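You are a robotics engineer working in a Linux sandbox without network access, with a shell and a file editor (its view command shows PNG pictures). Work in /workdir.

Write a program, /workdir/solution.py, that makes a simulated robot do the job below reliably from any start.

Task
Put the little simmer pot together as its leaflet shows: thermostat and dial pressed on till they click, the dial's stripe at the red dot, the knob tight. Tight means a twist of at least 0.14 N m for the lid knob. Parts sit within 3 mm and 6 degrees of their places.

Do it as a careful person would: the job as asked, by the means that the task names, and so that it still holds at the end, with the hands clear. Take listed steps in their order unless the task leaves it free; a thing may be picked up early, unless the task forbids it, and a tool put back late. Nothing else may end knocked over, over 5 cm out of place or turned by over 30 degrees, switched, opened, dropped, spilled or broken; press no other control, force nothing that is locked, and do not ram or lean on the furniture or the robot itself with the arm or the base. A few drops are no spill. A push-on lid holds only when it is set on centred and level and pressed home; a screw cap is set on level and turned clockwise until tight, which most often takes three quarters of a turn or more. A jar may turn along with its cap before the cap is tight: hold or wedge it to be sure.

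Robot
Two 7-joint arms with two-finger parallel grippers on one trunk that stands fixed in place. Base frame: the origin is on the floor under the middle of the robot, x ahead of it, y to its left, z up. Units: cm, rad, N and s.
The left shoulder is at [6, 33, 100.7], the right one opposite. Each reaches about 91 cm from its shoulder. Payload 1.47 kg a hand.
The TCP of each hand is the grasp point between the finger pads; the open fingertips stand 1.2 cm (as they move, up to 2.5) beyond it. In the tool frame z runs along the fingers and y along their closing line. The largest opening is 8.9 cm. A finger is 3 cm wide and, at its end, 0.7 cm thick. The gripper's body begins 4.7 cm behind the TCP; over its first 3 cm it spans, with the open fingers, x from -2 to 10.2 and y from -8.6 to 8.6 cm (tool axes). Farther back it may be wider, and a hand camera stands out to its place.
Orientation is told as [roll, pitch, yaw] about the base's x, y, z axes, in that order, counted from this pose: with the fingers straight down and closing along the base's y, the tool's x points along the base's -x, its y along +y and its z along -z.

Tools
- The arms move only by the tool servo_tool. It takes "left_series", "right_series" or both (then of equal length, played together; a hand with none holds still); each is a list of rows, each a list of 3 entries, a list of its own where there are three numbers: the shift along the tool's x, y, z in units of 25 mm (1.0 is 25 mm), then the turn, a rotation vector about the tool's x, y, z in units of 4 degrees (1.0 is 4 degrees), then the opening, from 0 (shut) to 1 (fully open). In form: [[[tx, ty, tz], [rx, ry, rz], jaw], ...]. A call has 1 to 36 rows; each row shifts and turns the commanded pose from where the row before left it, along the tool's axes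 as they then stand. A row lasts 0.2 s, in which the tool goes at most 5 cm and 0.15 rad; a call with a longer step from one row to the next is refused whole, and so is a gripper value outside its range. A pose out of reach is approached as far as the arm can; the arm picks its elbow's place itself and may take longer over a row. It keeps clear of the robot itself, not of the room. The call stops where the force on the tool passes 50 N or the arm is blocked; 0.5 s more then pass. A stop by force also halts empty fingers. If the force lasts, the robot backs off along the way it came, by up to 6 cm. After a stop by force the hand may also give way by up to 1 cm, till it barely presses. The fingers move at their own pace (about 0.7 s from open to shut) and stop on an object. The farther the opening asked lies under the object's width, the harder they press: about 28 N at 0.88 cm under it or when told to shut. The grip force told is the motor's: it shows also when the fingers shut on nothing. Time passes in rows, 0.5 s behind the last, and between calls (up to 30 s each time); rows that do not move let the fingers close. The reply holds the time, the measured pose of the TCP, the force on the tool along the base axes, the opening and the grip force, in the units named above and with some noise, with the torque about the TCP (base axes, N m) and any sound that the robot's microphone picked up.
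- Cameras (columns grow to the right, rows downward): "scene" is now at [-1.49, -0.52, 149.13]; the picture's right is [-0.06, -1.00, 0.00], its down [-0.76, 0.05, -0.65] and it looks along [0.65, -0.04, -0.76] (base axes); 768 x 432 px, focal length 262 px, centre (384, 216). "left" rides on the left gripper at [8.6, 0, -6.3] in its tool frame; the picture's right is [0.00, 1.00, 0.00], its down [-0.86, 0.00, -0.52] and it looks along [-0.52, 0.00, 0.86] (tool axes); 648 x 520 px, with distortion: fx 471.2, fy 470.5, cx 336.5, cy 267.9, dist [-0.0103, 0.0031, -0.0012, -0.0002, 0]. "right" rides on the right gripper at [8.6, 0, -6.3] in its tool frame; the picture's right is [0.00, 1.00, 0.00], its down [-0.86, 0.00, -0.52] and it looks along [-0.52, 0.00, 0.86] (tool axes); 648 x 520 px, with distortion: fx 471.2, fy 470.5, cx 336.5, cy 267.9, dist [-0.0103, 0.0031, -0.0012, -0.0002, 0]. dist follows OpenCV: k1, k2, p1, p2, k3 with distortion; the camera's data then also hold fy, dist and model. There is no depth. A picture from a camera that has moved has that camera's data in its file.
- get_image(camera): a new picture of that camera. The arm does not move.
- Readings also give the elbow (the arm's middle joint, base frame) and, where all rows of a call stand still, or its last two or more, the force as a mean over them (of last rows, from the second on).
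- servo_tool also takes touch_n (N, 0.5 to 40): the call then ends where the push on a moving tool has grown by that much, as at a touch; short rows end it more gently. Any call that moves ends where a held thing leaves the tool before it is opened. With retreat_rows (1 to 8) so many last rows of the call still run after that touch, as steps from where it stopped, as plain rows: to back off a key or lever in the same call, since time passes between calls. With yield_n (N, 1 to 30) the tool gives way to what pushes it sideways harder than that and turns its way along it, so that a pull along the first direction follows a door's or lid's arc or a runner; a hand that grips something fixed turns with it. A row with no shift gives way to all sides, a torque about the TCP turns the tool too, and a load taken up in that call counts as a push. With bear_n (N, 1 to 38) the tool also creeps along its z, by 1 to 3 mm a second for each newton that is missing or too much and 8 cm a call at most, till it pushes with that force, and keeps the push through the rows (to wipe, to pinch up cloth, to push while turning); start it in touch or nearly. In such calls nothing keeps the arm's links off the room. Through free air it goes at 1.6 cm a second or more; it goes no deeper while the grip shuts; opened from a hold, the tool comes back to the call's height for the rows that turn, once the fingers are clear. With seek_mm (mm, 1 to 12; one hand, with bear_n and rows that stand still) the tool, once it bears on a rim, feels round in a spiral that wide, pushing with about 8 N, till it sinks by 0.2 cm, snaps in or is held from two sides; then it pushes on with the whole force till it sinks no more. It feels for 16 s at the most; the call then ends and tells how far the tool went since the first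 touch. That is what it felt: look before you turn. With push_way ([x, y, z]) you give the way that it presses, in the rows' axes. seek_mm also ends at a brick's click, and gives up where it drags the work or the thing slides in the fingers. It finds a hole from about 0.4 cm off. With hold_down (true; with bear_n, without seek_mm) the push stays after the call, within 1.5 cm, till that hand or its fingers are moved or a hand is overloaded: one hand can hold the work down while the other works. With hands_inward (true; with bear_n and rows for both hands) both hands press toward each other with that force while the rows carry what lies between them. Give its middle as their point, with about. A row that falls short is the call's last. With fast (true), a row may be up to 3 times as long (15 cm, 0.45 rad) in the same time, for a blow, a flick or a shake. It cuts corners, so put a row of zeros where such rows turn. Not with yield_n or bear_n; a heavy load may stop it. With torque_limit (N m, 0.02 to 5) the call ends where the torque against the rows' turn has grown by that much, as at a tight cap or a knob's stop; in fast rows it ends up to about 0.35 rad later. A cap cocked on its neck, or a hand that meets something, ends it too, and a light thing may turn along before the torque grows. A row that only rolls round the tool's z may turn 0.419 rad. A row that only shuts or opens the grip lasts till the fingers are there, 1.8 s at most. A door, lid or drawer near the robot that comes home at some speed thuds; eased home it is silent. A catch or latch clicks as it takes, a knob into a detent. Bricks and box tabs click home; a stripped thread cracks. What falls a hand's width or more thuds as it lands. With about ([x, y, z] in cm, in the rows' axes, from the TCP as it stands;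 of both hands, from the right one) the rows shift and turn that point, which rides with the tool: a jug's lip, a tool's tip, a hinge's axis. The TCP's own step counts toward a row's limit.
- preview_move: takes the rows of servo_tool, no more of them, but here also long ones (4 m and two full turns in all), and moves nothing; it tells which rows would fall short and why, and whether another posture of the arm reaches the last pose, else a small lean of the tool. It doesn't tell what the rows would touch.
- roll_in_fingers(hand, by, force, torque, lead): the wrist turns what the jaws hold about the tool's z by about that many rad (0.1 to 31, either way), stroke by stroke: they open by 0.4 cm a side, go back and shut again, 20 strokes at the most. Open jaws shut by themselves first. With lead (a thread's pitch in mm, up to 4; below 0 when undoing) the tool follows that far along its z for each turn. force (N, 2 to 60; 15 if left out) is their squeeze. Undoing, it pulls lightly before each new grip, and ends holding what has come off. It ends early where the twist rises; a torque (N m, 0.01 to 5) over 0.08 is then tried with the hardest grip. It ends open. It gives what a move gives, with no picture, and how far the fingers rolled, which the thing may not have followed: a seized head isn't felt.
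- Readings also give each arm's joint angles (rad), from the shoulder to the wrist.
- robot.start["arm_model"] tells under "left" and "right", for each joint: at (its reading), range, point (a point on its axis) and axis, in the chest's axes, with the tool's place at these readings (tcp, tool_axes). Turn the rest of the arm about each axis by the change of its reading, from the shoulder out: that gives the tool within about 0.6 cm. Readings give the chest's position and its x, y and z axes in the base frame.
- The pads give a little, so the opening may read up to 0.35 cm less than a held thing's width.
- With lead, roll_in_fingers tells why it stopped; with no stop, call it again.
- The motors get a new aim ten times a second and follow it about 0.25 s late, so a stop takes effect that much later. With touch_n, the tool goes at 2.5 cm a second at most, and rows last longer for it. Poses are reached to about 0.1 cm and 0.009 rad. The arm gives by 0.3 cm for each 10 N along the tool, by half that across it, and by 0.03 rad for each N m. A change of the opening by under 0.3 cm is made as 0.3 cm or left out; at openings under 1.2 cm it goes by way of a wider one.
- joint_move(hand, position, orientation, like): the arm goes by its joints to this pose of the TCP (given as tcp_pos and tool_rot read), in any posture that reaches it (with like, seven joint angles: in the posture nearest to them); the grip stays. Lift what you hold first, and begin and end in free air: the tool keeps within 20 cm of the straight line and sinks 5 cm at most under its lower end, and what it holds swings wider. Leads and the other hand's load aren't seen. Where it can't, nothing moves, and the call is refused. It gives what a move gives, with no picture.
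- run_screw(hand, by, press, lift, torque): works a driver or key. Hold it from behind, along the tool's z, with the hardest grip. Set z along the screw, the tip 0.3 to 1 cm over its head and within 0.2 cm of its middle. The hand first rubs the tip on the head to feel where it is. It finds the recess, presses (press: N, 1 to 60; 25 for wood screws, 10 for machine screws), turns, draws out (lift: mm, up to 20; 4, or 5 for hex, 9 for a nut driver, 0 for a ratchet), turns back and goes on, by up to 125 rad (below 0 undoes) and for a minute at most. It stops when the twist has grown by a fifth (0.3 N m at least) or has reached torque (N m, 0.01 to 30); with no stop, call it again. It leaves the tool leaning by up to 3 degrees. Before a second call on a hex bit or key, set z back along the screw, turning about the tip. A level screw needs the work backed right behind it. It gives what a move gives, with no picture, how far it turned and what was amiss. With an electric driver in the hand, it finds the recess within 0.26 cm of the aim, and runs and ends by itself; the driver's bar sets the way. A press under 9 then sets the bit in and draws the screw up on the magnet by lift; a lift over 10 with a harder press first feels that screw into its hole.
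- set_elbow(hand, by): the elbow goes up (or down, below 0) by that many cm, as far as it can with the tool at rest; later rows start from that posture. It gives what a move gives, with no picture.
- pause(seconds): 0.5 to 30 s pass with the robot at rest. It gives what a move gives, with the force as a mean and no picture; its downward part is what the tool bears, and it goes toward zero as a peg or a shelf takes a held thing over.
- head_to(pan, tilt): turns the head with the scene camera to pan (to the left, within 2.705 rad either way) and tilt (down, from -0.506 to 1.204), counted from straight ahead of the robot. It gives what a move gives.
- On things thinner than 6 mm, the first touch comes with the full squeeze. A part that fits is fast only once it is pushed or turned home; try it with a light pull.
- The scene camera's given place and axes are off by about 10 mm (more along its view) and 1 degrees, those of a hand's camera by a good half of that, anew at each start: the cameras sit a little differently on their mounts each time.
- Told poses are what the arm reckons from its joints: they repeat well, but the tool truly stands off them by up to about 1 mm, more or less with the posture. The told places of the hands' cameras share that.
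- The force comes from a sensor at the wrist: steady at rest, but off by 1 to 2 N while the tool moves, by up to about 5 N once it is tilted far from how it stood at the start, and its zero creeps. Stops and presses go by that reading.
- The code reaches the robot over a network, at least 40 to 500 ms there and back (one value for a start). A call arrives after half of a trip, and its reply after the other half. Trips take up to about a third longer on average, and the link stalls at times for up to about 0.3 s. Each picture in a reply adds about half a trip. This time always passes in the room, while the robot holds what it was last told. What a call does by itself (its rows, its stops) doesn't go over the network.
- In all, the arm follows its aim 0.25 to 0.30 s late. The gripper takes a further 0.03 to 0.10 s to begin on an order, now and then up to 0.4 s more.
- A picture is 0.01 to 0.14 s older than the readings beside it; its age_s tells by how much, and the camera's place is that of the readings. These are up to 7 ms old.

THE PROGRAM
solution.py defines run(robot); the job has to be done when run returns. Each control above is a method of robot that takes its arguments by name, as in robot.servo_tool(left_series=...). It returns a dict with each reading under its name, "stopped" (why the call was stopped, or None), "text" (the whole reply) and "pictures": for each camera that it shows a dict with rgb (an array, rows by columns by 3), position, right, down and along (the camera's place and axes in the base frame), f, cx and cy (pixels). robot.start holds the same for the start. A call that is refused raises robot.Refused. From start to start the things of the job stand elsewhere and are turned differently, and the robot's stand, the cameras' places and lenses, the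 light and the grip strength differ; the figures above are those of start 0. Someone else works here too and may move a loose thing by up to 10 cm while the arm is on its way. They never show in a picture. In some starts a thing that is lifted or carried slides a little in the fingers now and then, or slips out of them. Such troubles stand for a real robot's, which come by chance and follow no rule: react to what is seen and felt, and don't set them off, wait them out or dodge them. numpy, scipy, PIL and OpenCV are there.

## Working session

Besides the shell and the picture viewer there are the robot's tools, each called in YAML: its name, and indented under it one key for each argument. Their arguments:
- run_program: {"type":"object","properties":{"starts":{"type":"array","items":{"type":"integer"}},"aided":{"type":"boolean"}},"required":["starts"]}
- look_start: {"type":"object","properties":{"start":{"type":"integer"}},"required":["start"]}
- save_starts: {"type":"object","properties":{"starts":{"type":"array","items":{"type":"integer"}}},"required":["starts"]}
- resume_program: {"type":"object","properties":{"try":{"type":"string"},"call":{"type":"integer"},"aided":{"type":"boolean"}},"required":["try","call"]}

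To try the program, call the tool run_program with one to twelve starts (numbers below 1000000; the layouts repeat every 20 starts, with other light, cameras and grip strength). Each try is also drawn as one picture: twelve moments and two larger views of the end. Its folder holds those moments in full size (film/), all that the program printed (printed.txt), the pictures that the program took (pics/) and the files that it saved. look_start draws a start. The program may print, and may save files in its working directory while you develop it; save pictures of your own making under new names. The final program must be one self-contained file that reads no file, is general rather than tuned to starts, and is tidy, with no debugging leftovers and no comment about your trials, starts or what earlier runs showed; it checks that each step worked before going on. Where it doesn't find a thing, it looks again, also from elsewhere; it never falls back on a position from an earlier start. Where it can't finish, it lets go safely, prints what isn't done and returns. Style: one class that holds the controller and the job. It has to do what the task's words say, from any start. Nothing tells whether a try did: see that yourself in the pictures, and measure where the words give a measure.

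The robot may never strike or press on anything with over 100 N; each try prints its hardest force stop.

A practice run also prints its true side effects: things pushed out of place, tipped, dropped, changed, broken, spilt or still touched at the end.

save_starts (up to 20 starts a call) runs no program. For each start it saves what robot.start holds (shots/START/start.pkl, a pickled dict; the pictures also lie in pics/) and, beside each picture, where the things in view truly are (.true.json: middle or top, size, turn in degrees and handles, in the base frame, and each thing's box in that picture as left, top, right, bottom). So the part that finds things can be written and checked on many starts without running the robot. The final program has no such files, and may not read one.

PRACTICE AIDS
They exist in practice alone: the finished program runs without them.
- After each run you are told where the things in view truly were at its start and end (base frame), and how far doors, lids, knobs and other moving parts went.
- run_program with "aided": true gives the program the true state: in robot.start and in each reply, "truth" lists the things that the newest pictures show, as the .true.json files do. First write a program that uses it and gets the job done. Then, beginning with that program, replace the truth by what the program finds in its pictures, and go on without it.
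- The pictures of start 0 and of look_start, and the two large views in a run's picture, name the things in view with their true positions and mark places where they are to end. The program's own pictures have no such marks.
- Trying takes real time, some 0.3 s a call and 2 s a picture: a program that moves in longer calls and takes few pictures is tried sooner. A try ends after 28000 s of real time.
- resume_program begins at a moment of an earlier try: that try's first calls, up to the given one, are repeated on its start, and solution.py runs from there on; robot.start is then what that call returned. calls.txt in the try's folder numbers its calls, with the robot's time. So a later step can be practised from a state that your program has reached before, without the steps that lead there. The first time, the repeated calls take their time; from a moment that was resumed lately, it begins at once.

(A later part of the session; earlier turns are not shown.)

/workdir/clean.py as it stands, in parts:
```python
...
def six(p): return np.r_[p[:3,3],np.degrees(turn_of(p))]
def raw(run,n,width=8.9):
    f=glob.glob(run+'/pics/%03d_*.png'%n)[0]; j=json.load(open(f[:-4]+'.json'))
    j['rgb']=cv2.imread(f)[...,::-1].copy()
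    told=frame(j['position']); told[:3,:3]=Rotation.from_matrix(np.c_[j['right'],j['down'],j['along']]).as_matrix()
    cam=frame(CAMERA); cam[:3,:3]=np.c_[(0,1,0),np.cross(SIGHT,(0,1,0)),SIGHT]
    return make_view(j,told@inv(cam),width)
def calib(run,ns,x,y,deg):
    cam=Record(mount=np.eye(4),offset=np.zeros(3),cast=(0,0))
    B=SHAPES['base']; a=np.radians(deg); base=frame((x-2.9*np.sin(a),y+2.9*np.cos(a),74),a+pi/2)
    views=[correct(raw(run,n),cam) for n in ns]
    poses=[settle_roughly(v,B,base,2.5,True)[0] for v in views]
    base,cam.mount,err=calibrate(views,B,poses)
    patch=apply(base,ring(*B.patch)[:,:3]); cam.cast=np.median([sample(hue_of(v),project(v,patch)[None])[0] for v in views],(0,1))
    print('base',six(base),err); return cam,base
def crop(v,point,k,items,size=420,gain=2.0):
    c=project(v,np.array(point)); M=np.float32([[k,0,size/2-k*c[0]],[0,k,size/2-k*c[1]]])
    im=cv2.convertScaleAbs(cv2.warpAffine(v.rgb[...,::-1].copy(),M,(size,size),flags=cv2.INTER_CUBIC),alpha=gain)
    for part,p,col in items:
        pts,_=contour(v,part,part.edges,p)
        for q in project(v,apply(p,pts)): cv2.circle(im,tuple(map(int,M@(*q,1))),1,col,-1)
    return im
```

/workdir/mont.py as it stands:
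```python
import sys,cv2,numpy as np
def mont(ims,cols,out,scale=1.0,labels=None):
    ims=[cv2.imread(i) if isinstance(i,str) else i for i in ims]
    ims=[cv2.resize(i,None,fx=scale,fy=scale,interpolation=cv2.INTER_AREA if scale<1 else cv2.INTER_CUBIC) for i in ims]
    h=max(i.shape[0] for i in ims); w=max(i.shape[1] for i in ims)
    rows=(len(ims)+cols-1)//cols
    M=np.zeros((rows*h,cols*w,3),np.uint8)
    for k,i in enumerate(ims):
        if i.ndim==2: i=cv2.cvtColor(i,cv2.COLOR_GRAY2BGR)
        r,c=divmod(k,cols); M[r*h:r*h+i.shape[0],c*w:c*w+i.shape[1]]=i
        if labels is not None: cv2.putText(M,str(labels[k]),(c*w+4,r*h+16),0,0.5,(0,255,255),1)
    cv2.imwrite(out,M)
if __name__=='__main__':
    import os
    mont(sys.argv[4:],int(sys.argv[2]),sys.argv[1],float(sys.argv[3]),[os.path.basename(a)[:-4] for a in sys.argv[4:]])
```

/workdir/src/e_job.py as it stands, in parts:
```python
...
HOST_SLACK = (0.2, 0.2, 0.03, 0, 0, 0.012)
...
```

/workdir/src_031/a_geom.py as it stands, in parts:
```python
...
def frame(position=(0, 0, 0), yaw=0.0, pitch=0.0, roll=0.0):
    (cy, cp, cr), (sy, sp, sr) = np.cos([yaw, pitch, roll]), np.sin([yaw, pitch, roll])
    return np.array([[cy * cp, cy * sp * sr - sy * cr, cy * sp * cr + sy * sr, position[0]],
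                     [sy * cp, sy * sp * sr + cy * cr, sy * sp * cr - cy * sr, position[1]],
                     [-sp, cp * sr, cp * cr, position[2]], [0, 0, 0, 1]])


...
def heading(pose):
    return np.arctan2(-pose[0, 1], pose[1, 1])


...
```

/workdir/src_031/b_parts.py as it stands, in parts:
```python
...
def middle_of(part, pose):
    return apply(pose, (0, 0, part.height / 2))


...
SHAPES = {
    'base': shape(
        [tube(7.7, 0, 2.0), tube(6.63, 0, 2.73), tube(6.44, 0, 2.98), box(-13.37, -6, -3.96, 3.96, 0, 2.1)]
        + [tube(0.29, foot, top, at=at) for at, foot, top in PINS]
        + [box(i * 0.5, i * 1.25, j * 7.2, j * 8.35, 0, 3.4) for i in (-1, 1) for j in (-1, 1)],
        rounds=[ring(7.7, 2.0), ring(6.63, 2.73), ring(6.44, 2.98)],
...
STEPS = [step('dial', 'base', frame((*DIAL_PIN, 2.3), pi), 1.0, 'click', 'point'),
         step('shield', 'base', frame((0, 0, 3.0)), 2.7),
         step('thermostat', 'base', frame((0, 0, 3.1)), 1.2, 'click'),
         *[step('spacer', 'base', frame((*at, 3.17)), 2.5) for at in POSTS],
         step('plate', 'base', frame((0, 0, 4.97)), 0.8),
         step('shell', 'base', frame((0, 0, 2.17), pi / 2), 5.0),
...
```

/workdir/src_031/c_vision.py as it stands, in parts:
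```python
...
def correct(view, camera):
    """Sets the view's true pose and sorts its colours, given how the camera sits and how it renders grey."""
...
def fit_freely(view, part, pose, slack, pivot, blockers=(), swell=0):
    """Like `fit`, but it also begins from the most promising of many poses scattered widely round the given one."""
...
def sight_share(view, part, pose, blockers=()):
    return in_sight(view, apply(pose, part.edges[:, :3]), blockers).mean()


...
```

run_program:
  starts: [5001,5003,5004,5006,5012,5014,5017,5018,5013,5015,5010,5016]

```text
start 5001: the program ran to its end; ended at 999 s after 548 calls; force stops 0; side effects: none; picture: runs/032_start5001/film.png
truly, at the start (base frame, cm): simmer pot base middle [63.2, 1.0, 76.8], turned -90.0 degrees; gold heat shield middle [75.1, 37.8, 74.7], turned -134.0 degrees; ceramic spacer middle [49.2, 14.5, 74.9], turned -141.0 degrees; ceramic spacer middle [46.8, 4.4, 74.9], turned 92.0 degrees; ceramic spacer middle [53.1, 24.6, 74.9], turned 71.0 degrees; grey heating plate middle [55.0, 34.1, 75.0], turned -95.0 degrees; white pot shell middle [68.3, 18.5, 79.1], turned -1.0 degrees; black side handle middle [51.5, -21.2, 75.0], turned 100.0 degrees; black side handle middle [52.9, -41.0, 75.0], turned 72.0 degrees; little crock middle [66.8, -17.7, 78.0], turned -167.0 degrees; little glass lid middle [70.8, -38.4, 76.4], turned 117.0 degrees; blue thermostat middle [56.0, 14.1, 75.0], turned -70.0 degrees; lid knob middle [56.3, -33.8, 75.3], turned -180.0 degrees; orange dial middle [45.3, -35.8, 74.9], turned 176.0 degrees
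truly, at the end (base frame, cm): simmer pot base middle [63.2, 1.0, 76.8], turned -90.0 degrees; white pot shell middle [66.1, 0.9, 81.3], turned -91.0 degrees; black side handle middle [66.2, 10.0, 84.9], turned 89.0 degrees; black side handle middle [66.0, -8.1, 84.9], turned -91.0 degrees; little crock middle [66.2, 0.9, 83.7], turned -139.0 degrees; little glass lid middle [66.1, 0.9, 89.4], turned -176.0 degrees; lid knob middle [66.1, 0.9, 92.1], turned 176.0 degrees; orange dial middle [56.4, 1.1, 77.1], turned -90.0 degrees

start 5003: the program ran to its end; ended at 1122 s after 595 calls; force stops 0; side effects: none; picture: runs/032_start5003/film.png
truly, at the start (base frame, cm): simmer pot base middle [43.5, -6.1, 76.8], turned -88.0 degrees; gold heat shield middle [57.5, 32.9, 74.7], turned -58.0 degrees; ceramic spacer middle [32.6, 12.5, 74.9], turned -39.0 degrees; ceramic spacer middle [41.9, 33.5, 74.9], turned -34.0 degrees; ceramic spacer middle [28.0, -6.4, 74.9], turned -34.0 degrees; grey heating plate middle [30.9, 33.5, 75.0], turned 25.0 degrees; white pot shell middle [48.6, 11.5, 79.1], turned 0.0 degrees; black side handle middle [27.3, -35.7, 75.0], turned 78.0 degrees; black side handle middle [38.4, -20.3, 75.0], turned -14.0 degrees; little crock middle [49.9, -24.3, 78.0], turned -91.0 degrees; little glass lid middle [42.5, -43.4, 76.4], turned -113.0 degrees; blue thermostat middle [36.9, 7.4, 75.0], turned 90.0 degrees; lid knob middle [30.6, -22.8, 75.3], turned 143.0 degrees; orange dial middle [30.8, -46.6, 74.9], turned -89.0 degrees; simmer pot leaflet middle [69.9, -0.3, 87.3], turned -88.0 degrees
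truly, at the end (base frame, cm): simmer pot base middle [43.2, -5.8, 76.8], turned -89.0 degrees; white pot shell middle [46.0, -5.8, 81.3], turned -89.0 degrees; black side handle middle [46.0, 3.2, 84.9], turned 91.0 degrees; black side handle middle [46.1, -14.8, 84.9], turned -89.0 degrees; little crock middle [46.2, -5.8, 83.7], turned -75.0 degrees; little glass lid middle [46.1, -5.8, 89.4], turned -116.0 degrees; lid knob middle [46.1, -5.8, 92.1], turned 150.0 degrees; orange dial middle [36.4, -5.8, 77.1], turned -91.0 degrees
the dial does not stay in its place

start 5004: the program ran to its end; ended at 985 s after 519 calls; force stops 0; side effects: none; picture: runs/032_start5004/film.png
truly, at the start (base frame, cm): simmer pot base middle [51.6, -0.2, 76.8], turned -92.0 degrees; gold heat shield middle [74.6, 26.7, 74.7], turned 153.0 degrees; ceramic spacer middle [33.6, 3.5, 74.9], turned 79.0 degrees; ceramic spacer middle [59.7, 46.1, 74.9], turned -102.0 degrees; ceramic spacer middle [30.0, -4.2, 74.9], turned 153.0 degrees; grey heating plate middle [37.5, 39.4, 75.0], turned -132.0 degrees; white pot shell middle [52.8, 18.5, 79.1], turned -1.0 degrees; black side handle middle [32.7, -12.2, 75.0], turned 33.0 degrees; black side handle middle [35.4, -33.3, 75.0], turned -19.0 degrees; little crock middle [47.7, -19.2, 78.0], turned -91.0 degrees; little glass lid middle [52.0, -37.3, 76.4], turned -98.0 degrees; blue thermostat middle [51.3, 29.2, 75.0], turned -139.0 degrees; lid knob middle [33.7, -19.6, 75.3], turned 99.0 degrees; orange dial middle [35.1, -40.0, 74.9], turned -141.0 degrees; simmer pot leaflet middle [75.1, -9.4, 87.3], turned -92.0 degrees
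truly, at the end (base frame, cm): simmer pot base middle [51.7, -0.1, 76.8], turned -93.0 degrees; white pot shell middle [54.6, -0.2, 81.3], turned -93.0 degrees; black side handle middle [54.2, -9.2, 84.9], turned -93.0 degrees; black side handle middle [54.9, 8.8, 84.9], turned 87.0 degrees; little crock middle [54.6, -0.1, 83.7], turned -92.0 degrees; little glass lid middle [54.6, -0.1, 89.4], turned -97.0 degrees; lid knob middle [54.6, -0.1, 92.1], turned 100.0 degrees; orange dial middle [44.8, 0.2, 77.1], turned -92.0 degrees

start 5006: the program ran to its end; ended at 1051 s after 556 calls; force stops 0; side effects: none; picture: runs/032_start5006/film.png
truly, at the start (base frame, cm): simmer pot base middle [60.8, 0.0, 76.8], turned -85.0 degrees; gold heat shield middle [71.5, 38.3, 74.7], turned -77.0 degrees; ceramic spacer middle [47.4, 21.3, 74.9], turned -52.0 degrees; ceramic spacer middle [52.0, 21.2, 74.9], turned -33.0 degrees; ceramic spacer middle [56.8, 15.9, 74.9], turned 90.0 degrees; grey heating plate middle [50.6, 39.1, 75.0], turned -79.0 degrees; white pot shell middle [72.3, 20.3, 79.1], turned -4.0 degrees; black side handle middle [54.3, -17.5, 75.0], turned -94.0 degrees; black side handle middle [46.1, -14.3, 75.0], turned 96.0 degrees; little crock middle [66.5, -18.7, 78.0], turned -92.0 degrees; little glass lid middle [70.3, -35.9, 76.4], turned 83.0 degrees; blue thermostat middle [52.8, 12.2, 75.0], turned -97.0 degrees; lid knob middle [46.4, -30.6, 75.3], turned 159.0 degrees; orange dial middle [53.1, -36.6, 74.9], turned 62.0 degrees
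truly, at the end (base frame, cm): simmer pot base middle [60.8, 0.0, 76.8], turned -85.0 degrees; white pot shell middle [63.7, 0.2, 81.3], turned -85.0 degrees; black side handle middle [64.6, -8.8, 84.9], turned -85.0 degrees; black side handle middle [63.0, 9.2, 84.9], turned 95.0 degrees; little crock middle [63.8, 0.2, 83.7], turned -82.0 degrees; little glass lid middle [63.8, 0.2, 89.4], turned 101.0 degrees; lid knob middle [63.8, 0.2, 92.1], turned 159.0 degrees; orange dial middle [54.0, -0.7, 77.1], turned -83.0 degrees
stopped (left hand): the held thing left the tool; the commanded pose is now the measured one

start 5012: the program ran to its end; ended at 1158 s after 551 calls; force stops 0; side effects: none; picture: runs/032_start5012/film.png
truly, at the start (base frame, cm): simmer pot base middle [56.5, 0.9, 76.8], turned -86.0 degrees; gold heat shield middle [63.7, 38.8, 74.7], turned 25.0 degrees; ceramic spacer middle [36.3, 10.2, 74.9], turned 70.0 degrees; ceramic spacer middle [38.5, 14.8, 74.9], turned 70.0 degrees; ceramic spacer middle [41.5, 11.1, 74.9], turned -156.0 degrees; grey heating plate middle [44.3, 35.9, 75.0], turned -78.0 degrees; white pot shell middle [58.5, 19.5, 79.1], turned 0.0 degrees; black side handle middle [39.0, -43.1, 75.0], turned 174.0 degrees; black side handle middle [42.5, -13.0, 75.0], turned 76.0 degrees; little crock middle [59.7, -19.0, 78.0], turned -102.0 degrees; little glass lid middle [55.1, -39.3, 76.4], turned 58.0 degrees; blue thermostat middle [46.0, 14.4, 75.0], turned 151.0 degrees; lid knob middle [39.1, -23.3, 75.3], turned -140.0 degrees; orange dial middle [38.6, -31.9, 74.9], turned -56.0 degrees
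truly, at the end (base frame, cm): simmer pot base middle [56.5, 1.0, 76.8], turned -85.0 degrees; white pot shell middle [59.4, 1.2, 81.3], turned -85.0 degrees; black side handle middle [60.2, -7.8, 84.9], turned -85.0 degrees; black side handle middle [58.5, 10.2, 84.9], turned 95.0 degrees; little crock middle [59.5, 1.2, 83.7], turned -101.0 degrees; little glass lid middle [59.4, 1.2, 89.4], turned 118.0 degrees; lid knob middle [59.4, 1.2, 92.1], turned -131.0 degrees; orange dial middle [49.7, 0.4, 77.1], turned -85.0 degrees

start 5014: the program ran to its end; ended at 1019 s after 559 calls; force stops 0; side effects: none; picture: runs/032_start5014/film.png
truly, at the start (base frame, cm): simmer pot base middle [51.5, -8.8, 76.8], turned -86.0 degrees; gold heat shield middle [59.7, 31.2, 74.7], turned 145.0 degrees; ceramic spacer middle [32.8, -13.7, 74.9], turned 97.0 degrees; ceramic spacer middle [35.2, 10.2, 74.9], turned 9.0 degrees; ceramic spacer middle [31.1, 6.6, 74.9], turned 15.0 degrees; grey heating plate middle [38.9, 29.7, 75.0], turned -10.0 degrees; white pot shell middle [53.4, 12.2, 79.1], turned 0.0 degrees; black side handle middle [33.3, -22.8, 75.0], turned 111.0 degrees; black side handle middle [38.4, -48.9, 75.0], turned 78.0 degrees; little crock middle [56.0, -27.9, 78.0], turned -88.0 degrees; little glass lid middle [55.6, -48.6, 76.4], turned 152.0 degrees; blue thermostat middle [38.4, 16.1, 75.0], turned 87.0 degrees; lid knob middle [39.1, -41.0, 75.3], turned -141.0 degrees; orange dial middle [43.5, -32.0, 74.9], turned -166.0 degrees; simmer pot leaflet middle [77.8, -7.3, 87.3], turned -86.0 degrees
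truly, at the end (base frame, cm): simmer pot base middle [51.6, -8.7, 76.8], turned -85.0 degrees; white pot shell middle [54.5, -8.5, 81.3], turned -85.0 degrees; black side handle middle [53.8, 0.5, 84.9], turned 95.0 degrees; black side handle middle [55.3, -17.5, 84.9], turned -85.0 degrees; little crock middle [54.5, -8.5, 83.7], turned -94.0 degrees; little glass lid middle [54.5, -8.5, 89.4], turned 147.0 degrees; lid knob middle [54.5, -8.5, 92.1], turned -127.0 degrees; orange dial middle [44.8, -9.3, 77.1], turned -83.0 degrees
stopped in row 5 (left hand): the held thing left the tool; the commanded pose is now the measured one
stopped in row 4 (right hand): the held thing left the tool; the commanded pose is now the measured one

start 5017: the program ran to its end; ended at 1054 s after 552 calls; force stops 0; side effects: none; picture: runs/032_start5017/film.png
truly, at the start (base frame, cm): simmer pot base middle [46.9, 0.9, 76.8], turned -85.0 degrees; gold heat shield middle [60.3, 37.7, 74.7], turned 93.0 degrees; ceramic spacer middle [28.3, 15.2, 74.9], turned -26.0 degrees; ceramic spacer middle [31.1, 21.4, 74.9], turned 132.0 degrees; ceramic spacer middle [36.5, 23.5, 74.9], turned 54.0 degrees; grey heating plate middle [33.2, 36.6, 75.0], turned 4.0 degrees; white pot shell middle [50.7, 19.9, 79.1], turned -1.0 degrees; black side handle middle [30.4, -12.0, 75.0], turned -106.0 degrees; black side handle middle [27.7, -30.7, 75.0], turned -33.0 degrees; little crock middle [49.4, -18.0, 78.0], turned -88.0 degrees; little glass lid middle [53.7, -37.5, 76.4], turned 151.0 degrees; blue thermostat middle [37.2, 15.4, 75.0], turned 139.0 degrees; lid knob middle [34.6, -28.8, 75.3], turned -117.0 degrees; orange dial middle [34.5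, -36.4, 74.9], turned -58.0 degrees
truly, at the end (base frame, cm): simmer pot base middle [46.9, 1.0, 76.8], turned -85.0 degrees; white pot shell middle [49.8, 1.3, 81.3], turned -85.0 degrees; black side handle middle [50.4, -7.7, 84.9], turned -85.0 degrees; black side handle middle [49.0, 10.3, 84.9], turned 95.0 degrees; little crock middle [49.8, 1.1, 83.7], turned -81.0 degrees; little glass lid middle [49.8, 1.3, 89.4], turned 147.0 degrees; lid knob middle [49.8, 1.3, 92.1], turned -117.0 degrees; orange dial middle [40.1, 0.4, 77.1], turned -85.0 degrees

start 5018: the program ran to its end; ended at 1102 s after 560 calls; force stops 0; side effects: none; picture: runs/032_start5018/film.png
truly, at the start (base frame, cm): simmer pot base middle [47.8, 1.1, 76.8], turned -85.0 degrees; gold heat shield middle [50.2, 45.7, 74.7], turned -40.0 degrees; ceramic spacer middle [34.1, 13.8, 74.9], turned 17.0 degrees; ceramic spacer middle [33.5, 19.3, 74.9], turned -132.0 degrees; ceramic spacer middle [30.8, 6.6, 74.9], turned 121.0 degrees; grey heating plate middle [31.5, 33.3, 75.0], turned 168.0 degrees; white pot shell middle [48.5, 19.5, 79.1], turned 0.0 degrees; black side handle middle [32.9, -5.3, 75.0], turned 178.0 degrees; black side handle middle [31.8, -17.6, 75.0], turned -114.0 degrees; little crock middle [58.5, -36.3, 78.0], turned 88.0 degrees; little glass lid middle [37.5, -38.7, 76.4], turned 54.0 degrees; blue thermostat middle [47.6, 29.4, 75.0], turned -166.0 degrees; lid knob middle [44.4, -18.6, 75.3], turned 123.0 degrees; orange dial middle [23.8, -28.8, 74.9], turned -111.0 degrees; simmer pot leaflet middle [70.9, 7.6, 87.3], turned -92.0 degrees
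truly, at the end (base frame, cm): simmer pot base middle [47.8, 1.1, 76.8], turned -85.0 degrees; white pot shell middle [50.6, 1.3, 81.3], turned 95.0 degrees; black side handle middle [49.9, 10.3, 84.9], turned 95.0 degrees; black side handle middle [51.3, -7.7, 84.9], turned -85.0 degrees; little crock middle [50.6, 1.4, 83.7], turned 92.0 degrees; little glass lid middle [50.6, 1.3, 89.4], turned 49.0 degrees; lid knob middle [50.6, 1.3, 92.1], turned 134.0 degrees; orange dial middle [41.0, 0.5, 77.1], turned -84.0 degrees
the dial is not in the fingers as it should be

start 5013: the program ran to its end; ended at 1082 s after 540 calls; force stops 0; side effects: none; picture: runs/032_start5013/film.png
truly, at the start (base frame, cm): simmer pot base middle [66.6, 1.0, 76.8], turned -85.0 degrees; gold heat shield middle [74.9, 39.9, 74.7], turned -155.0 degrees; ceramic spacer middle [51.1, 2.5, 74.9], turned -54.0 degrees; ceramic spacer middle [44.7, -9.3, 74.9], turned -174.0 degrees; ceramic spacer middle [49.2, -2.7, 74.9], turned -69.0 degrees; grey heating plate middle [52.2, 39.9, 75.0], turned 69.0 degrees; white pot shell middle [69.0, 21.2, 79.1], turned -2.0 degrees; black side handle middle [49.3, -19.9, 75.0], turned 73.0 degrees; black side handle middle [48.2, -34.7, 75.0], turned 102.0 degrees; little crock middle [65.1, -20.0, 78.0], turned -111.0 degrees; little glass lid middle [71.0, -39.6, 76.4], turned 112.0 degrees; blue thermostat middle [49.2, 18.5, 75.3], turned -71.0 degrees; lid knob middle [49.0, -25.5, 75.3], turned -85.0 degrees; orange dial middle [54.2, -40.9, 74.9], turned 122.0 degrees
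truly, at the end (base frame, cm): simmer pot base middle [66.6, 1.0, 76.8], turned -85.0 degrees; white pot shell middle [69.5, 1.2, 81.3], turned -85.0 degrees; black side handle middle [68.6, 10.2, 84.9], turned 95.0 degrees; black side handle middle [70.4, -7.8, 84.9], turned -85.0 degrees; little crock middle [69.4, 1.1, 83.7], turned -95.0 degrees; little glass lid middle [69.4, 1.1, 89.4], turned -178.0 degrees; lid knob middle [69.4, 1.1, 92.1], turned -105.0 degrees; orange dial middle [59.8, 0.3, 77.1], turned -83.0 degrees

start 5015: the program ran to its end; ended at 1293 s after 581 calls; force stops 0; side effects: none; picture: runs/032_start5015/film.png
truly, at the start (base frame, cm): simmer pot base middle [63.2, 0.8, 76.8], turned -93.0 degrees; gold heat shield middle [77.4, 38.6, 74.7], turned 51.0 degrees; ceramic spacer middle [61.0, 43.0, 74.9], turned -126.0 degrees; ceramic spacer middle [46.4, 7.0, 74.9], turned -87.0 degrees; ceramic spacer middle [77.1, -2.8, 74.9], turned 95.0 degrees; grey heating plate middle [49.9, 36.2, 75.0], turned -134.0 degrees; white pot shell middle [66.9, 18.5, 79.1], turned -1.0 degrees; black side handle middle [47.0, 11.7, 75.0], turned -82.0 degrees; black side handle middle [56.9, -39.6, 75.0], turned 55.0 degrees; little crock middle [67.1, -18.8, 78.0], turned -6.0 degrees; little glass lid middle [72.0, -37.9, 76.4], turned 133.0 degrees; blue thermostat middle [51.1, 18.5, 75.0], turned 57.0 degrees; lid knob middle [46.3, -32.9, 75.3], turned -162.0 degrees; orange dial middle [51.6, -31.8, 74.9], turned -82.0 degrees
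truly, at the end (base frame, cm): simmer pot base middle [63.2, 0.9, 76.8], turned -94.0 degrees; white pot shell middle [66.1, 0.6, 81.3], turned -93.0 degrees; black side handle middle [66.6, 9.6, 84.9], turned 87.0 degrees; black side handle middle [65.6, -8.4, 84.9], turned -93.0 degrees; little crock middle [66.1, 0.6, 83.7], turned 24.0 degrees; little glass lid middle [66.1, 0.5, 89.4], turned -173.0 degrees; lid knob middle [66.1, 0.5, 92.1], turned 179.0 degrees; orange dial middle [56.4, 1.3, 77.1], turned -93.0 degrees
the fingers met something on their way to the thermostat

start 5010: the program ran to its end; ended at 1204 s after 531 calls; force stops 0; side effects: none; picture: runs/032_start5010/film.png
truly, at the start (base frame, cm): simmer pot base middle [46.2, -3.3, 76.8], turned -87.0 degrees; gold heat shield middle [54.0, 33.2, 74.7], turned 130.0 degrees; ceramic spacer middle [37.2, 20.9, 74.9], turned 15.0 degrees; ceramic spacer middle [32.1, 19.1, 74.9], turned 70.0 degrees; ceramic spacer middle [29.0, 26.3, 74.9], turned -41.0 degrees; grey heating plate middle [34.9, 36.6, 75.0], turned 161.0 degrees; white pot shell middle [51.3, 14.3, 79.1], turned 0.0 degrees; black side handle middle [27.3, 4.1, 75.0], turned -55.0 degrees; black side handle middle [29.1, -8.6, 75.0], turned -129.0 degrees; little crock middle [39.0, -25.9, 78.0], turned -84.0 degrees; little glass lid middle [38.1, -44.6, 76.4], turned -114.0 degrees; blue thermostat middle [34.2, 9.5, 75.0], turned -107.0 degrees; lid knob middle [24.5, -30.8, 75.3], turned -22.0 degrees; orange dial middle [26.2, -37.5, 74.9], turned -88.0 degrees; simmer pot leaflet middle [72.0, -11.6, 87.3], turned -89.0 degrees
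truly, at the end (base frame, cm): simmer pot base middle [46.2, -3.3, 76.8], turned -87.0 degrees; white pot shell middle [49.1, -3.0, 81.3], turned 93.0 degrees; black side handle middle [48.6, 6.0, 84.9], turned 93.0 degrees; black side handle middle [49.7, -12.0, 84.9], turned -87.0 degrees; little crock middle [49.1, -3.2, 83.7], turned -79.0 degrees; little glass lid middle [49.0, -3.3, 89.4], turned -108.0 degrees; lid knob middle [49.0, -3.3, 92.1], turned -63.0 degrees; orange dial middle [39.4, -3.7, 77.1], turned -84.0 degrees
stopped (left hand): the held thing left the tool; the commanded pose is now the measured one

start 5016: the program ran to its end; ended at 1090 s after 521 calls; force stops 0; side effects: none; picture: runs/032_start5016/film.png
truly, at the start (base frame, cm): simmer pot base middle [42.9, 0.5, 76.8], turned -88.0 degrees; gold heat shield middle [63.4, 34.6, 74.7], turned -93.0 degrees; ceramic spacer middle [26.1, 7.4, 74.9], turned -177.0 degrees; ceramic spacer middle [56.2, -3.1, 74.9], turned 103.0 degrees; ceramic spacer middle [26.7, 24.2, 74.9], turned 105.0 degrees; grey heating plate middle [36.8, 42.8, 75.0], turned -9.0 degrees; white pot shell middle [48.5, 19.5, 79.1], turned 0.0 degrees; black side handle middle [33.3, -27.0, 75.0], turned -81.0 degrees; black side handle middle [32.8, -16.1, 75.0], turned 141.0 degrees; little crock middle [47.1, -19.2, 78.0], turned 2.0 degrees; little glass lid middle [64.2, -33.8, 76.4], turned -14.0 degrees; blue thermostat middle [36.7, 32.2, 75.0], turned 74.0 degrees; lid knob middle [24.9, -20.0, 75.3], turned -152.0 degrees; orange dial middle [41.3, -30.8, 74.9], turned 100.0 degrees; simmer pot leaflet middle [70.3, 3.9, 87.3], turned -95.0 degrees
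truly, at the end (base frame, cm): simmer pot base middle [42.9, 0.4, 76.8], turned -88.0 degrees; white pot shell middle [45.8, 0.5, 81.3], turned -88.0 degrees; black side handle middle [45.5, 9.5, 84.9], turned 92.0 degrees; black side handle middle [46.2, -8.5, 84.9], turned -88.0 degrees; little crock middle [45.8, 0.4, 83.7], turned 6.0 degrees; little glass lid middle [45.8, 0.5, 89.4], turned -5.0 degrees; lid knob middle [45.8, 0.5, 92.1], turned -144.0 degrees; orange dial middle [36.1, 0.2, 77.1], turned -90.0 degrees
```

```bash
cd /workdir; cat chk.py; cat clean.py; python3 chk.py 032 5001,66.1,0.9 5003,46.1,-5.8 5004,54.6,-0.2 5006,63.7,0.2 5012,59.4,1.2 5014,54.5,-8.5 5017,49.8,1.3 5018,50.6,1.3 5013,69.5,1.2 5015,66.1,0.6 5010,49.1,-3.0 5016,45.8,0.5; for d in runs/032_*; do echo "$d: $(cat $d/printed.txt | tr '\n' '|' | cut -c1-200)"; done
```

```text
import sys,glob,json,cv2,numpy as np
from mont import mont
def proj(j,p):
    d=np.array(p)-j['position']; z=d@j['along']
    return np.array((j['cx']+j['f']*(d@j['right'])/z, j['cy']+j['f']*(d@j['down'])/z)),z
def pick(run,xy):
    out=[]
    for f in sorted(glob.glob(run+'/pics/*.png')):
        if 'scene' in f or '/000_' in f: continue
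        j=json.load(open(f[:-4]+'.json')); (u,v),z=proj(j,(*xy,77.5))
        if z<5 or not(100<u<548 and 60<v<460): continue
        im=cv2.imread(f); r=int(8.5*j['f']/z)
        M=np.float32([[160/r,0,160-u*160/r],[0,160/r,160-v*160/r]])
        c=cv2.warpAffine(im,M,(320,320),flags=cv2.INTER_CUBIC)
        h=cv2.cvtColor(c[70:250,70:250],cv2.COLOR_BGR2HSV)
        gold=((h[...,0]>18)&(h[...,0]<35)&(h[...,1]>110)&(h[...,2]>50)).mean()
        out.append((f,c,gold,z))
    return out
if __name__=='__main__':
    pre=sys.argv[1]; ims=[];lab=[]
    for a in sys.argv[2:]:
        s,x,y=a.split(',')
        o=pick('runs/%s_start%s'%(pre,s),(float(x),float(y)))
        g=[k for k,e in enumerate(o) if e[2]>0.2]
        k=g[-1]
        for d in (0,2):
            ims.append(o[k+d][1]); lab.append(s+' '+o[k+d][0].split('/')[-1][:-4])
    mont(ims,6,'v/a.png',0.75,lab)
"""Rebuild views from the pics/ of a clean run."""
import sys,glob,json,cv2,numpy as np
from solution import *
from mont import mont
np.set_printoptions(precision=2,suppress=True,linewidth=200)
def six(p): return np.r_[p[:3,3],np.degrees(turn_of(p))]
def raw(run,n,width=8.9):
    f=glob.glob(run+'/pics/%03d_*.png'%n)[0]; j=json.load(open(f[:-4]+'.json'))
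    j['rgb']=cv2.imread(f)[...,::-1].copy()
    told=frame(j['position']); told[:3,:3]=Rotation.from_matrix(np.c_[j['right'],j['down'],j['along']]).as_matrix()
    cam=frame(CAMERA); cam[:3,:3]=np.c_[(0,1,0),np.cross(SIGHT,(0,1,0)),SIGHT]
    return make_view(j,told@inv(cam),width)
def calib(run,ns,x,y,deg):
    cam=Record(mount=np.eye(4),offset=np.zeros(3),cast=(0,0))
    B=SHAPES['base']; a=np.radians(deg); base=frame((x-2.9*np.sin(a),y+2.9*np.cos(a),74),a+pi/2)
    views=[correct(raw(run,n),cam) for n in ns]
    poses=[settle_roughly(v,B,base,2.5,True)[0] for v in views]
    base,cam.mount,err=calibrate(views,B,poses)
    patch=apply(base,ring(*B.patch)[:,:3]); cam.cast=np.median([sample(hue_of(v),project(v,patch)[None])[0] for v in views],(0,1))
    print('base',six(base),err); return cam,base
def crop(v,point,k,items,size=420,gain=2.0):
    c=project(v,np.array(point)); M=np.float32([[k,0,size/2-k*c[0]],[0,k,size/2-k*c[1]]])
    im=cv2.convertScaleAbs(cv2.warpAffine(v.rgb[...,::-1].copy(),M,(size,size),flags=cv2.INTER_CUBIC),alpha=gain)
    for part,p,col in items:
        pts,_=contour(v,part,part.edges,p)
        for q in project(v,apply(p,pts)): cv2.circle(im,tuple(map(int,M@(*q,1))),1,col,-1)
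    return im
runs/032_start5001: 
runs/032_start5003: the dial does not stay in its place|
runs/032_start5004: 
runs/032_start5006: stopped (left hand): the held thing left the tool; the commanded pose is now the measured one|
runs/032_start5010: stopped (left hand): the held thing left the tool; the commanded pose is now the measured one|
runs/032_start5012: 
runs/032_start5013: 
runs/032_start5014: stopped in row 5 (left hand): the held thing left the tool; the commanded pose is now the measured one|stopped in row 4 (right hand): the held thing left the tool; the commanded pose is now the measur
runs/032_start5015: the fingers met something on their way to the thermostat|
runs/032_start5016: 
runs/032_start5017: 
runs/032_start5018: the dial is not in the fingers as it should be|
```

View /workdir/v/a.png

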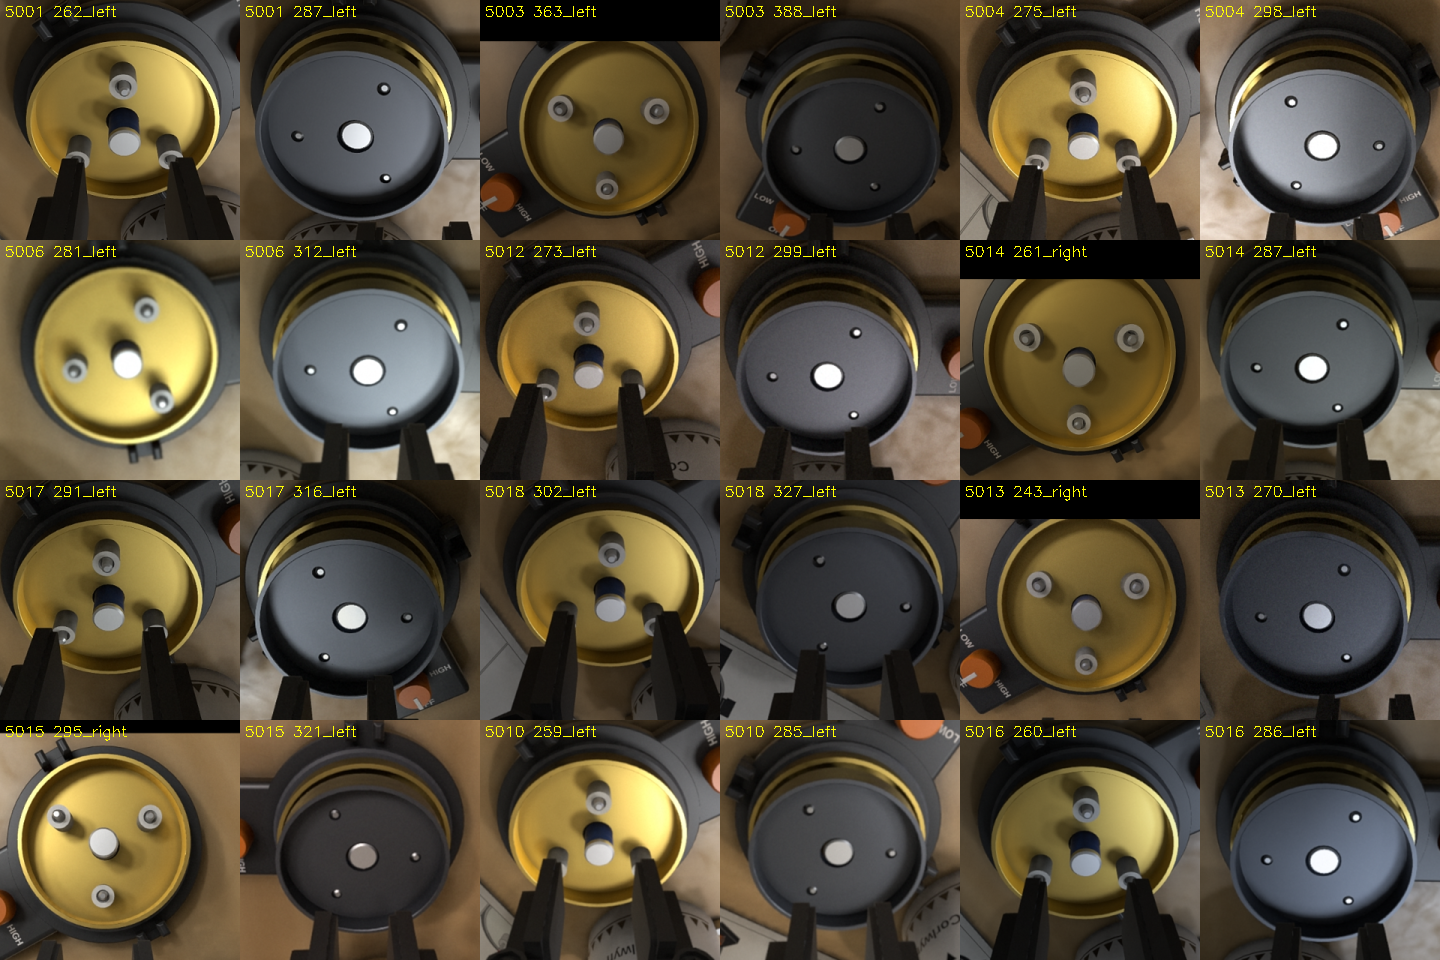

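```bash
cd /workdir && ls runs/032_start5003/pics | grep png | sed -n '4,40p' | tr '\n' ' '; echo; ls runs/032_start5015/pics | grep png | sed -n '18,42p' | tr '\n' ' '; cat > t41.py <<'E'
from clean import *
run='runs/032_start5003'
N=[int(f.split('/')[-1][:3]) for f in sorted(glob.glob(run+'/pics/*_right.png'))]
cam,base=calib(run,N[2:6],43.5,-6.1,-88)
D=SHAPES['dial']; B=SHAPES['base']; ims=[]; lab=[]
for n in N[8:26]:
    v=correct(raw(run,n,4.1),cam); seat=base@STEPS[0].seat
    if sight_share(v,D,seat)<0.3: continue
    b,sb=fit_freely(v,B,base,HOST_SLACK,frame(base[:3,3]),[(D.solids,seat)]); seat=b@STEPS[0].seat
    p,s=fit_freely(v,D,seat,(0.2,0.2,0.08,0.04,0.04,0.15),frame(middle_of(D,seat)))
    print(n,'dist %.1f'%norm((v.pose-seat)[:3,3]),'hand yaw %.1f'%np.degrees(heading(v.hand)),'base',six(b)[[0,1,5]],'%.2f'%sb,'dial',six(inv(seat)@p),'%.2f'%s)
    ims.append(crop(v,middle_of(D,seat),0.11*norm((v.pose-seat)[:3,3]),[(D,p,(0,255,0))],300,1.6)); lab.append(str(n))
mont(ims[:12],6,'v/a.png',0.8,lab)
E
./py t41.py
```

```text
004_right.png 007_right.png 009_right.png 013_right.png 015_right.png 019_right.png 022_right.png 026_left.png 028_left.png 031_left.png 033_left.png 037_left.png 039_left.png 044_right.png 054_right.png 061_right.png 071_right.png 080_right.png 088_right.png 097_right.png 105_right.png 114_right.png 122_right.png 125_right.png 129_right.png 132_right.png 135_right.png 138_right.png 147_right.png 152_right.png 164_right.png 177_right.png 180_left.png 189_left.png 197_left.png 206_left.png 209_left.png 
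045_right.png 055_right.png 062_right.png 076_right.png 091_right.png 095_left.png 104_left.png 110_left.png 120_left.png 123_left.png 131_left.png 135_left.png 138_left.png 142_left.png 145_left.png 154_left.png 165_left.png 174_left.png 184_left.png 193_left.png 198_left.png 208_left.png 222_left.png 230_left.png 235_left.png base [46.34 -5.81 73.91  0.    0.    3.  ] 0.26847216173605803
61 dist 13.8 hand yaw -152.6 base [46.24 -5.65  2.97] 0.61 dial [ 0.22  0.29  0.25 -0.37  2.7   0.46] 0.26
71 dist 20.2 hand yaw -151.7 base [46.26 -5.6   3.02] 0.69 dial [-0.05  0.03  0.06  0.12  0.06 -4.1 ] 0.72
80 dist 12.3 hand yaw -151.1 base [46.24 -5.64  2.78] 0.50 dial [ 0.02 -0.01 -0.09 -0.67  0.6  -0.67] 0.60
88 dist 20.4 hand yaw -150.3 base [46.23 -5.59  2.8 ] 0.71 dial [-0.03 -0.04  0.09  0.01  0.01 -3.35] 0.72
97 dist 12.3 hand yaw -150.8 base [46.18 -5.57  2.04] 0.52 dial [ 0.01 -0.01 -0.07 -0.95  0.48  0.66] 0.61
105 dist 20.3 hand yaw -151.4 base [46.19 -5.56  2.19] 0.70 dial [-0.05  0.04  0.06  0.08  0.15 -2.81] 0.75
114 dist 12.3 hand yaw -150.6 base [46.17 -5.6   1.93] 0.51 dial [ 0.02  0.   -0.06 -1.04  0.69 -0.53] 0.63
122 dist 20.3 hand yaw -150.7 base [46.11 -5.52  1.96] 0.68 dial [-0.01 -0.03  0.05  0.01  0.02 -3.5 ] 0.73
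125 dist 36.4 hand yaw -80.1 base [46.25 -5.73  1.93] 0.71 dial [ 0.03 -0.03  0.01  0.34 -0.34 -3.04] 0.73
129 dist 39.4 hand yaw -114.3 base [45.89 -5.88  1.9 ] 0.64 dial [-0.01  0.   -0.   -0.   -0.18 -4.36] 0.77
132 dist 44.5 hand yaw -79.6 base [46.55 -5.75  1.98] 0.47 dial [-0.21  0.06  0.21 41.16 -1.25 -5.62] 0.64
135 dist 35.4 hand yaw -84.4 base [46.23 -5.52  1.97] 0.67 dial [ 0.04 -0.03 -0.    0.16  0.15 -3.27] 0.69
138 dist 21.2 hand yaw -166.7 base [46.16 -5.6   1.85] 0.63 dial [-0.03 -0.03  0.08 -0.03  0.02 -3.42] 0.73
147 dist 12.3 hand yaw -166.7 base [46.1  -5.59  1.74] 0.61 dial [-0.02 -0.02 -0.06 -0.49  0.99 -1.67] 0.59
152 dist 13.9 hand yaw -165.3 base [46.14 -5.59  1.59] 0.53 dial [ 0.18  0.28  0.13 -0.3   3.32  6.47] 0.26
164 dist 20.3 hand yaw -165.5 base [46.07 -5.48  1.38] 0.64 dial [-0.02  0.03  0.09  0.09  0.01 -1.  ] 0.76
```

```bash
cd /workdir && python3 mont.py v/a.png 4 0.55 runs/032_start5015/pics/{120,123,131,135,138,142,145,154}_left.png; sed -n '118,136p' runs/032_start5015/calls.txt | tr '\n' ';'
```

```text
118 289.8 s get_image;119 296.2 s servo_tool;120 297.4 s servo_tool;121 304.3 s servo_tool;122 305.6 s servo_tool;123 306.8 s servo_tool;124 307.9 s servo_tool;125 309.5 s servo_tool;126 309.9 s get_image;127 311.7 s servo_tool;128 314.3 s servo_tool;129 316.4 s servo_tool;130 323.8 s servo_tool;131 325.2 s servo_tool;132 326.7 s servo_tool;133 328.7 s servo_tool;134 344.7 s joint_move;135 345.0 s get_image;136 356.4 s servo_tool;
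```

```bash
cd /workdir && cmp solution.py final_032.py && echo same && wc -l solution.py && grep -n -i -E "truth|open\(|debug|start [0-9]|imwrite|pickle|TODO|trial" solution.py | head -20; ls; ls -d tr*/* 2>/dev/null | tail -15
```

```text
same
1789 solution.py
ba.py
bias.py
build.py
cal7.pkl
chk.py
clean.py
col.py
dev.py
e1.py
e2.py
e3.py
e4.py
e5.py
ed.py
edges.py
exp1.py
exp2.py
exp3.py
exp_hook.py
f1.txt
f2.txt
fa.py
fake.py
fake2.py
final_026.py
final_032.py
fk.sh
full.py
fuzz.py
gather.py
geo.py
hook.py
hrows.pkl
ik.py
lib0.py
lib1.py
mem.py
mont.py
mounts.pkl
ov.py
pic.py
pics
pk.py
py
rep.py
res.py
res_cfg.txt
res_hook.py
rows.pkl
runs
shots
show.sh
solution.py
src
src_017
src_018
src_021
src_026
src_029
src_031
start0
t1.py
t10.py
t11.py
t12.py
t13.py
t14.py
t15.py
t16.py
t17.py
t18.py
t19.py
t2.py
t20.py
t21.py
t22.py
t23.py
t24.py
t25.py
t26.py
t27.py
t28.py
t29.py
t3.py
t30.py
t31.py
t32.py
t33.py
t34.py
t35.py
t36.py
t37.pkl
t37.py
t38.py
t39.py
t4.py
t40.py
t41.py
t5.py
t6.py
t7.py
t8.py
t9.py
therm.pkl
tune.py
undef.py
v
x1.py
```

View /workdir/v/a.png

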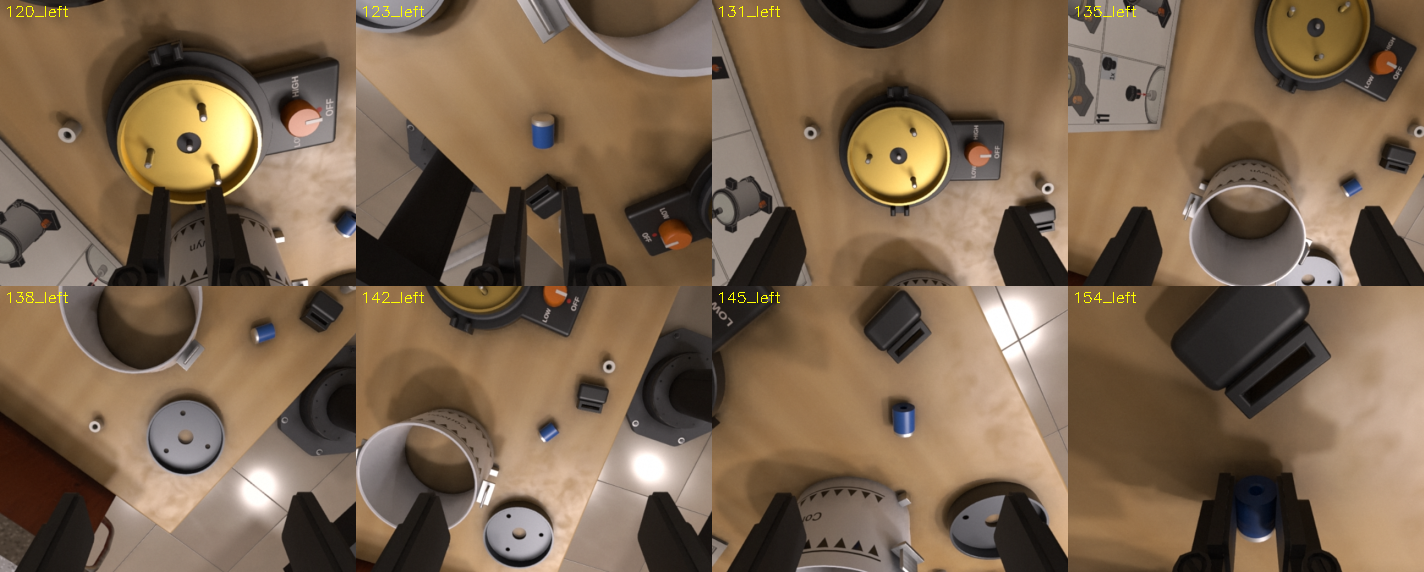

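```bash
cd /workdir && ls runs | tail -14; for d in runs/032*; do echo "== $d"; find $d -name printed.txt | while read f; do echo "-- $f"; cat $f; done; done | head -150
```

```text
031_start4016
031_start4019
032_start5001
032_start5003
032_start5004
032_start5006
032_start5010
032_start5012
032_start5013
032_start5014
032_start5015
032_start5016
032_start5017
032_start5018
== runs/032_start5001
-- runs/032_start5001/printed.txt
== runs/032_start5003
-- runs/032_start5003/printed.txt
the dial does not stay in its place
== runs/032_start5004
-- runs/032_start5004/printed.txt
== runs/032_start5006
-- runs/032_start5006/printed.txt
stopped (left hand): the held thing left the tool; the commanded pose is now the measured one
== runs/032_start5010
-- runs/032_start5010/printed.txt
stopped (left hand): the held thing left the tool; the commanded pose is now the measured one
== runs/032_start5012
-- runs/032_start5012/printed.txt
== runs/032_start5013
-- runs/032_start5013/printed.txt
== runs/032_start5014
-- runs/032_start5014/printed.txt
stopped in row 5 (left hand): the held thing left the tool; the commanded pose is now the measured one
stopped in row 4 (right hand): the held thing left the tool; the commanded pose is now the measured one
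== runs/032_start5015
-- runs/032_start5015/printed.txt
the fingers met something on their way to the thermostat
== runs/032_start5016
-- runs/032_start5016/printed.txt
== runs/032_start5017
-- runs/032_start5017/printed.txt
== runs/032_start5018
-- runs/032_start5018/printed.txt
the dial is not in the fingers as it should be
```

```bash
cd /workdir && d=runs/032_start5015; ls $d; sed -n 112,165p $d/calls.txt | cut -c1-220; ls $d/pics | grep png | sed -n 1,200p | tr '\n' ' '
```

```text
calls.txt
film
film.png
pics
printed.txt
solution.py
112 268.7 s joint_move
113 269.1 s get_image
114 271.8 s servo_tool
115 273.5 s joint_move
116 273.9 s get_image
117 289.4 s joint_move
118 289.8 s get_image
119 296.2 s servo_tool
120 297.4 s servo_tool
121 304.3 s servo_tool
122 305.6 s servo_tool
123 306.8 s servo_tool
124 307.9 s servo_tool
125 309.5 s servo_tool
126 309.9 s get_image
127 311.7 s servo_tool
128 314.3 s servo_tool
129 316.4 s servo_tool
130 323.8 s servo_tool
131 325.2 s servo_tool
132 326.7 s servo_tool
133 328.7 s servo_tool
134 344.7 s joint_move
135 345.0 s get_image
136 356.4 s servo_tool
137 357.7 s servo_tool
138 364.6 s servo_tool
139 365.8 s servo_tool
140 366.9 s servo_tool
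141 368.1 s servo_tool
142 369.4 s servo_tool
143 369.8 s get_image
144 371.7 s servo_tool
145 374.0 s servo_tool
146 376.9 s joint_move
147 384.4 s servo_tool
148 385.8 s servo_tool
149 387.3 s servo_tool
150 389.2 s servo_tool
151 392.0 s servo_tool
152 392.4 s get_image
153 395.0 s servo_tool
154 396.8 s servo_tool
155 403.6 s servo_tool
156 404.8 s servo_tool
157 405.9 s servo_tool
158 407.1 s servo_tool
159 408.4 s servo_tool
160 408.8 s get_image
161 410.7 s servo_tool
162 413.2 s servo_tool
163 415.8 s joint_move
164 419.9 s servo_tool
165 420.2 s get_image
000_left.png 000_right.png 000_scene.png 004_right.png 007_right.png 009_right.png 012_right.png 014_right.png 018_right.png 021_right.png 025_left.png 027_left.png 030_left.png 032_left.png 035_left.png 039_left.png 041_left.png 045_right.png 055_right.png 062_right.png 076_right.png 091_right.png 095_left.png 104_left.png 110_left.png 120_left.png 123_left.png 131_left.png 135_left.png 138_left.png 142_left.png 145_left.png 154_left.png 165_left.png 174_left.png 184_left.png 193_left.png 198_left.png 208_left.png 222_left.png 230_left.png 235_left.png 243_left.png 245_left.png 253_left.png 259_left.png 268_left.png 272_right.png 280_right.png 285_right.png 295_right.png 298_left.png 307_left.png 312_left.png 321_left.png 324_left.png 332_left.png 337_left.png 352_left.png 354_left.png 363_left.png 368_left.png 375_left.png 378_right.png 387_right.png 392_right.png 401_right.png 404_right.png 412_right.png 417_right.png 427_right.png 429_right.png 437_right.png 442_right.png 452_right.png 454_right.png 462_right.png 467_right.png 477_right.png 491_left.png 615_right.png 617_right.png 626_left.png 632_left.png 635_left.png 
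```

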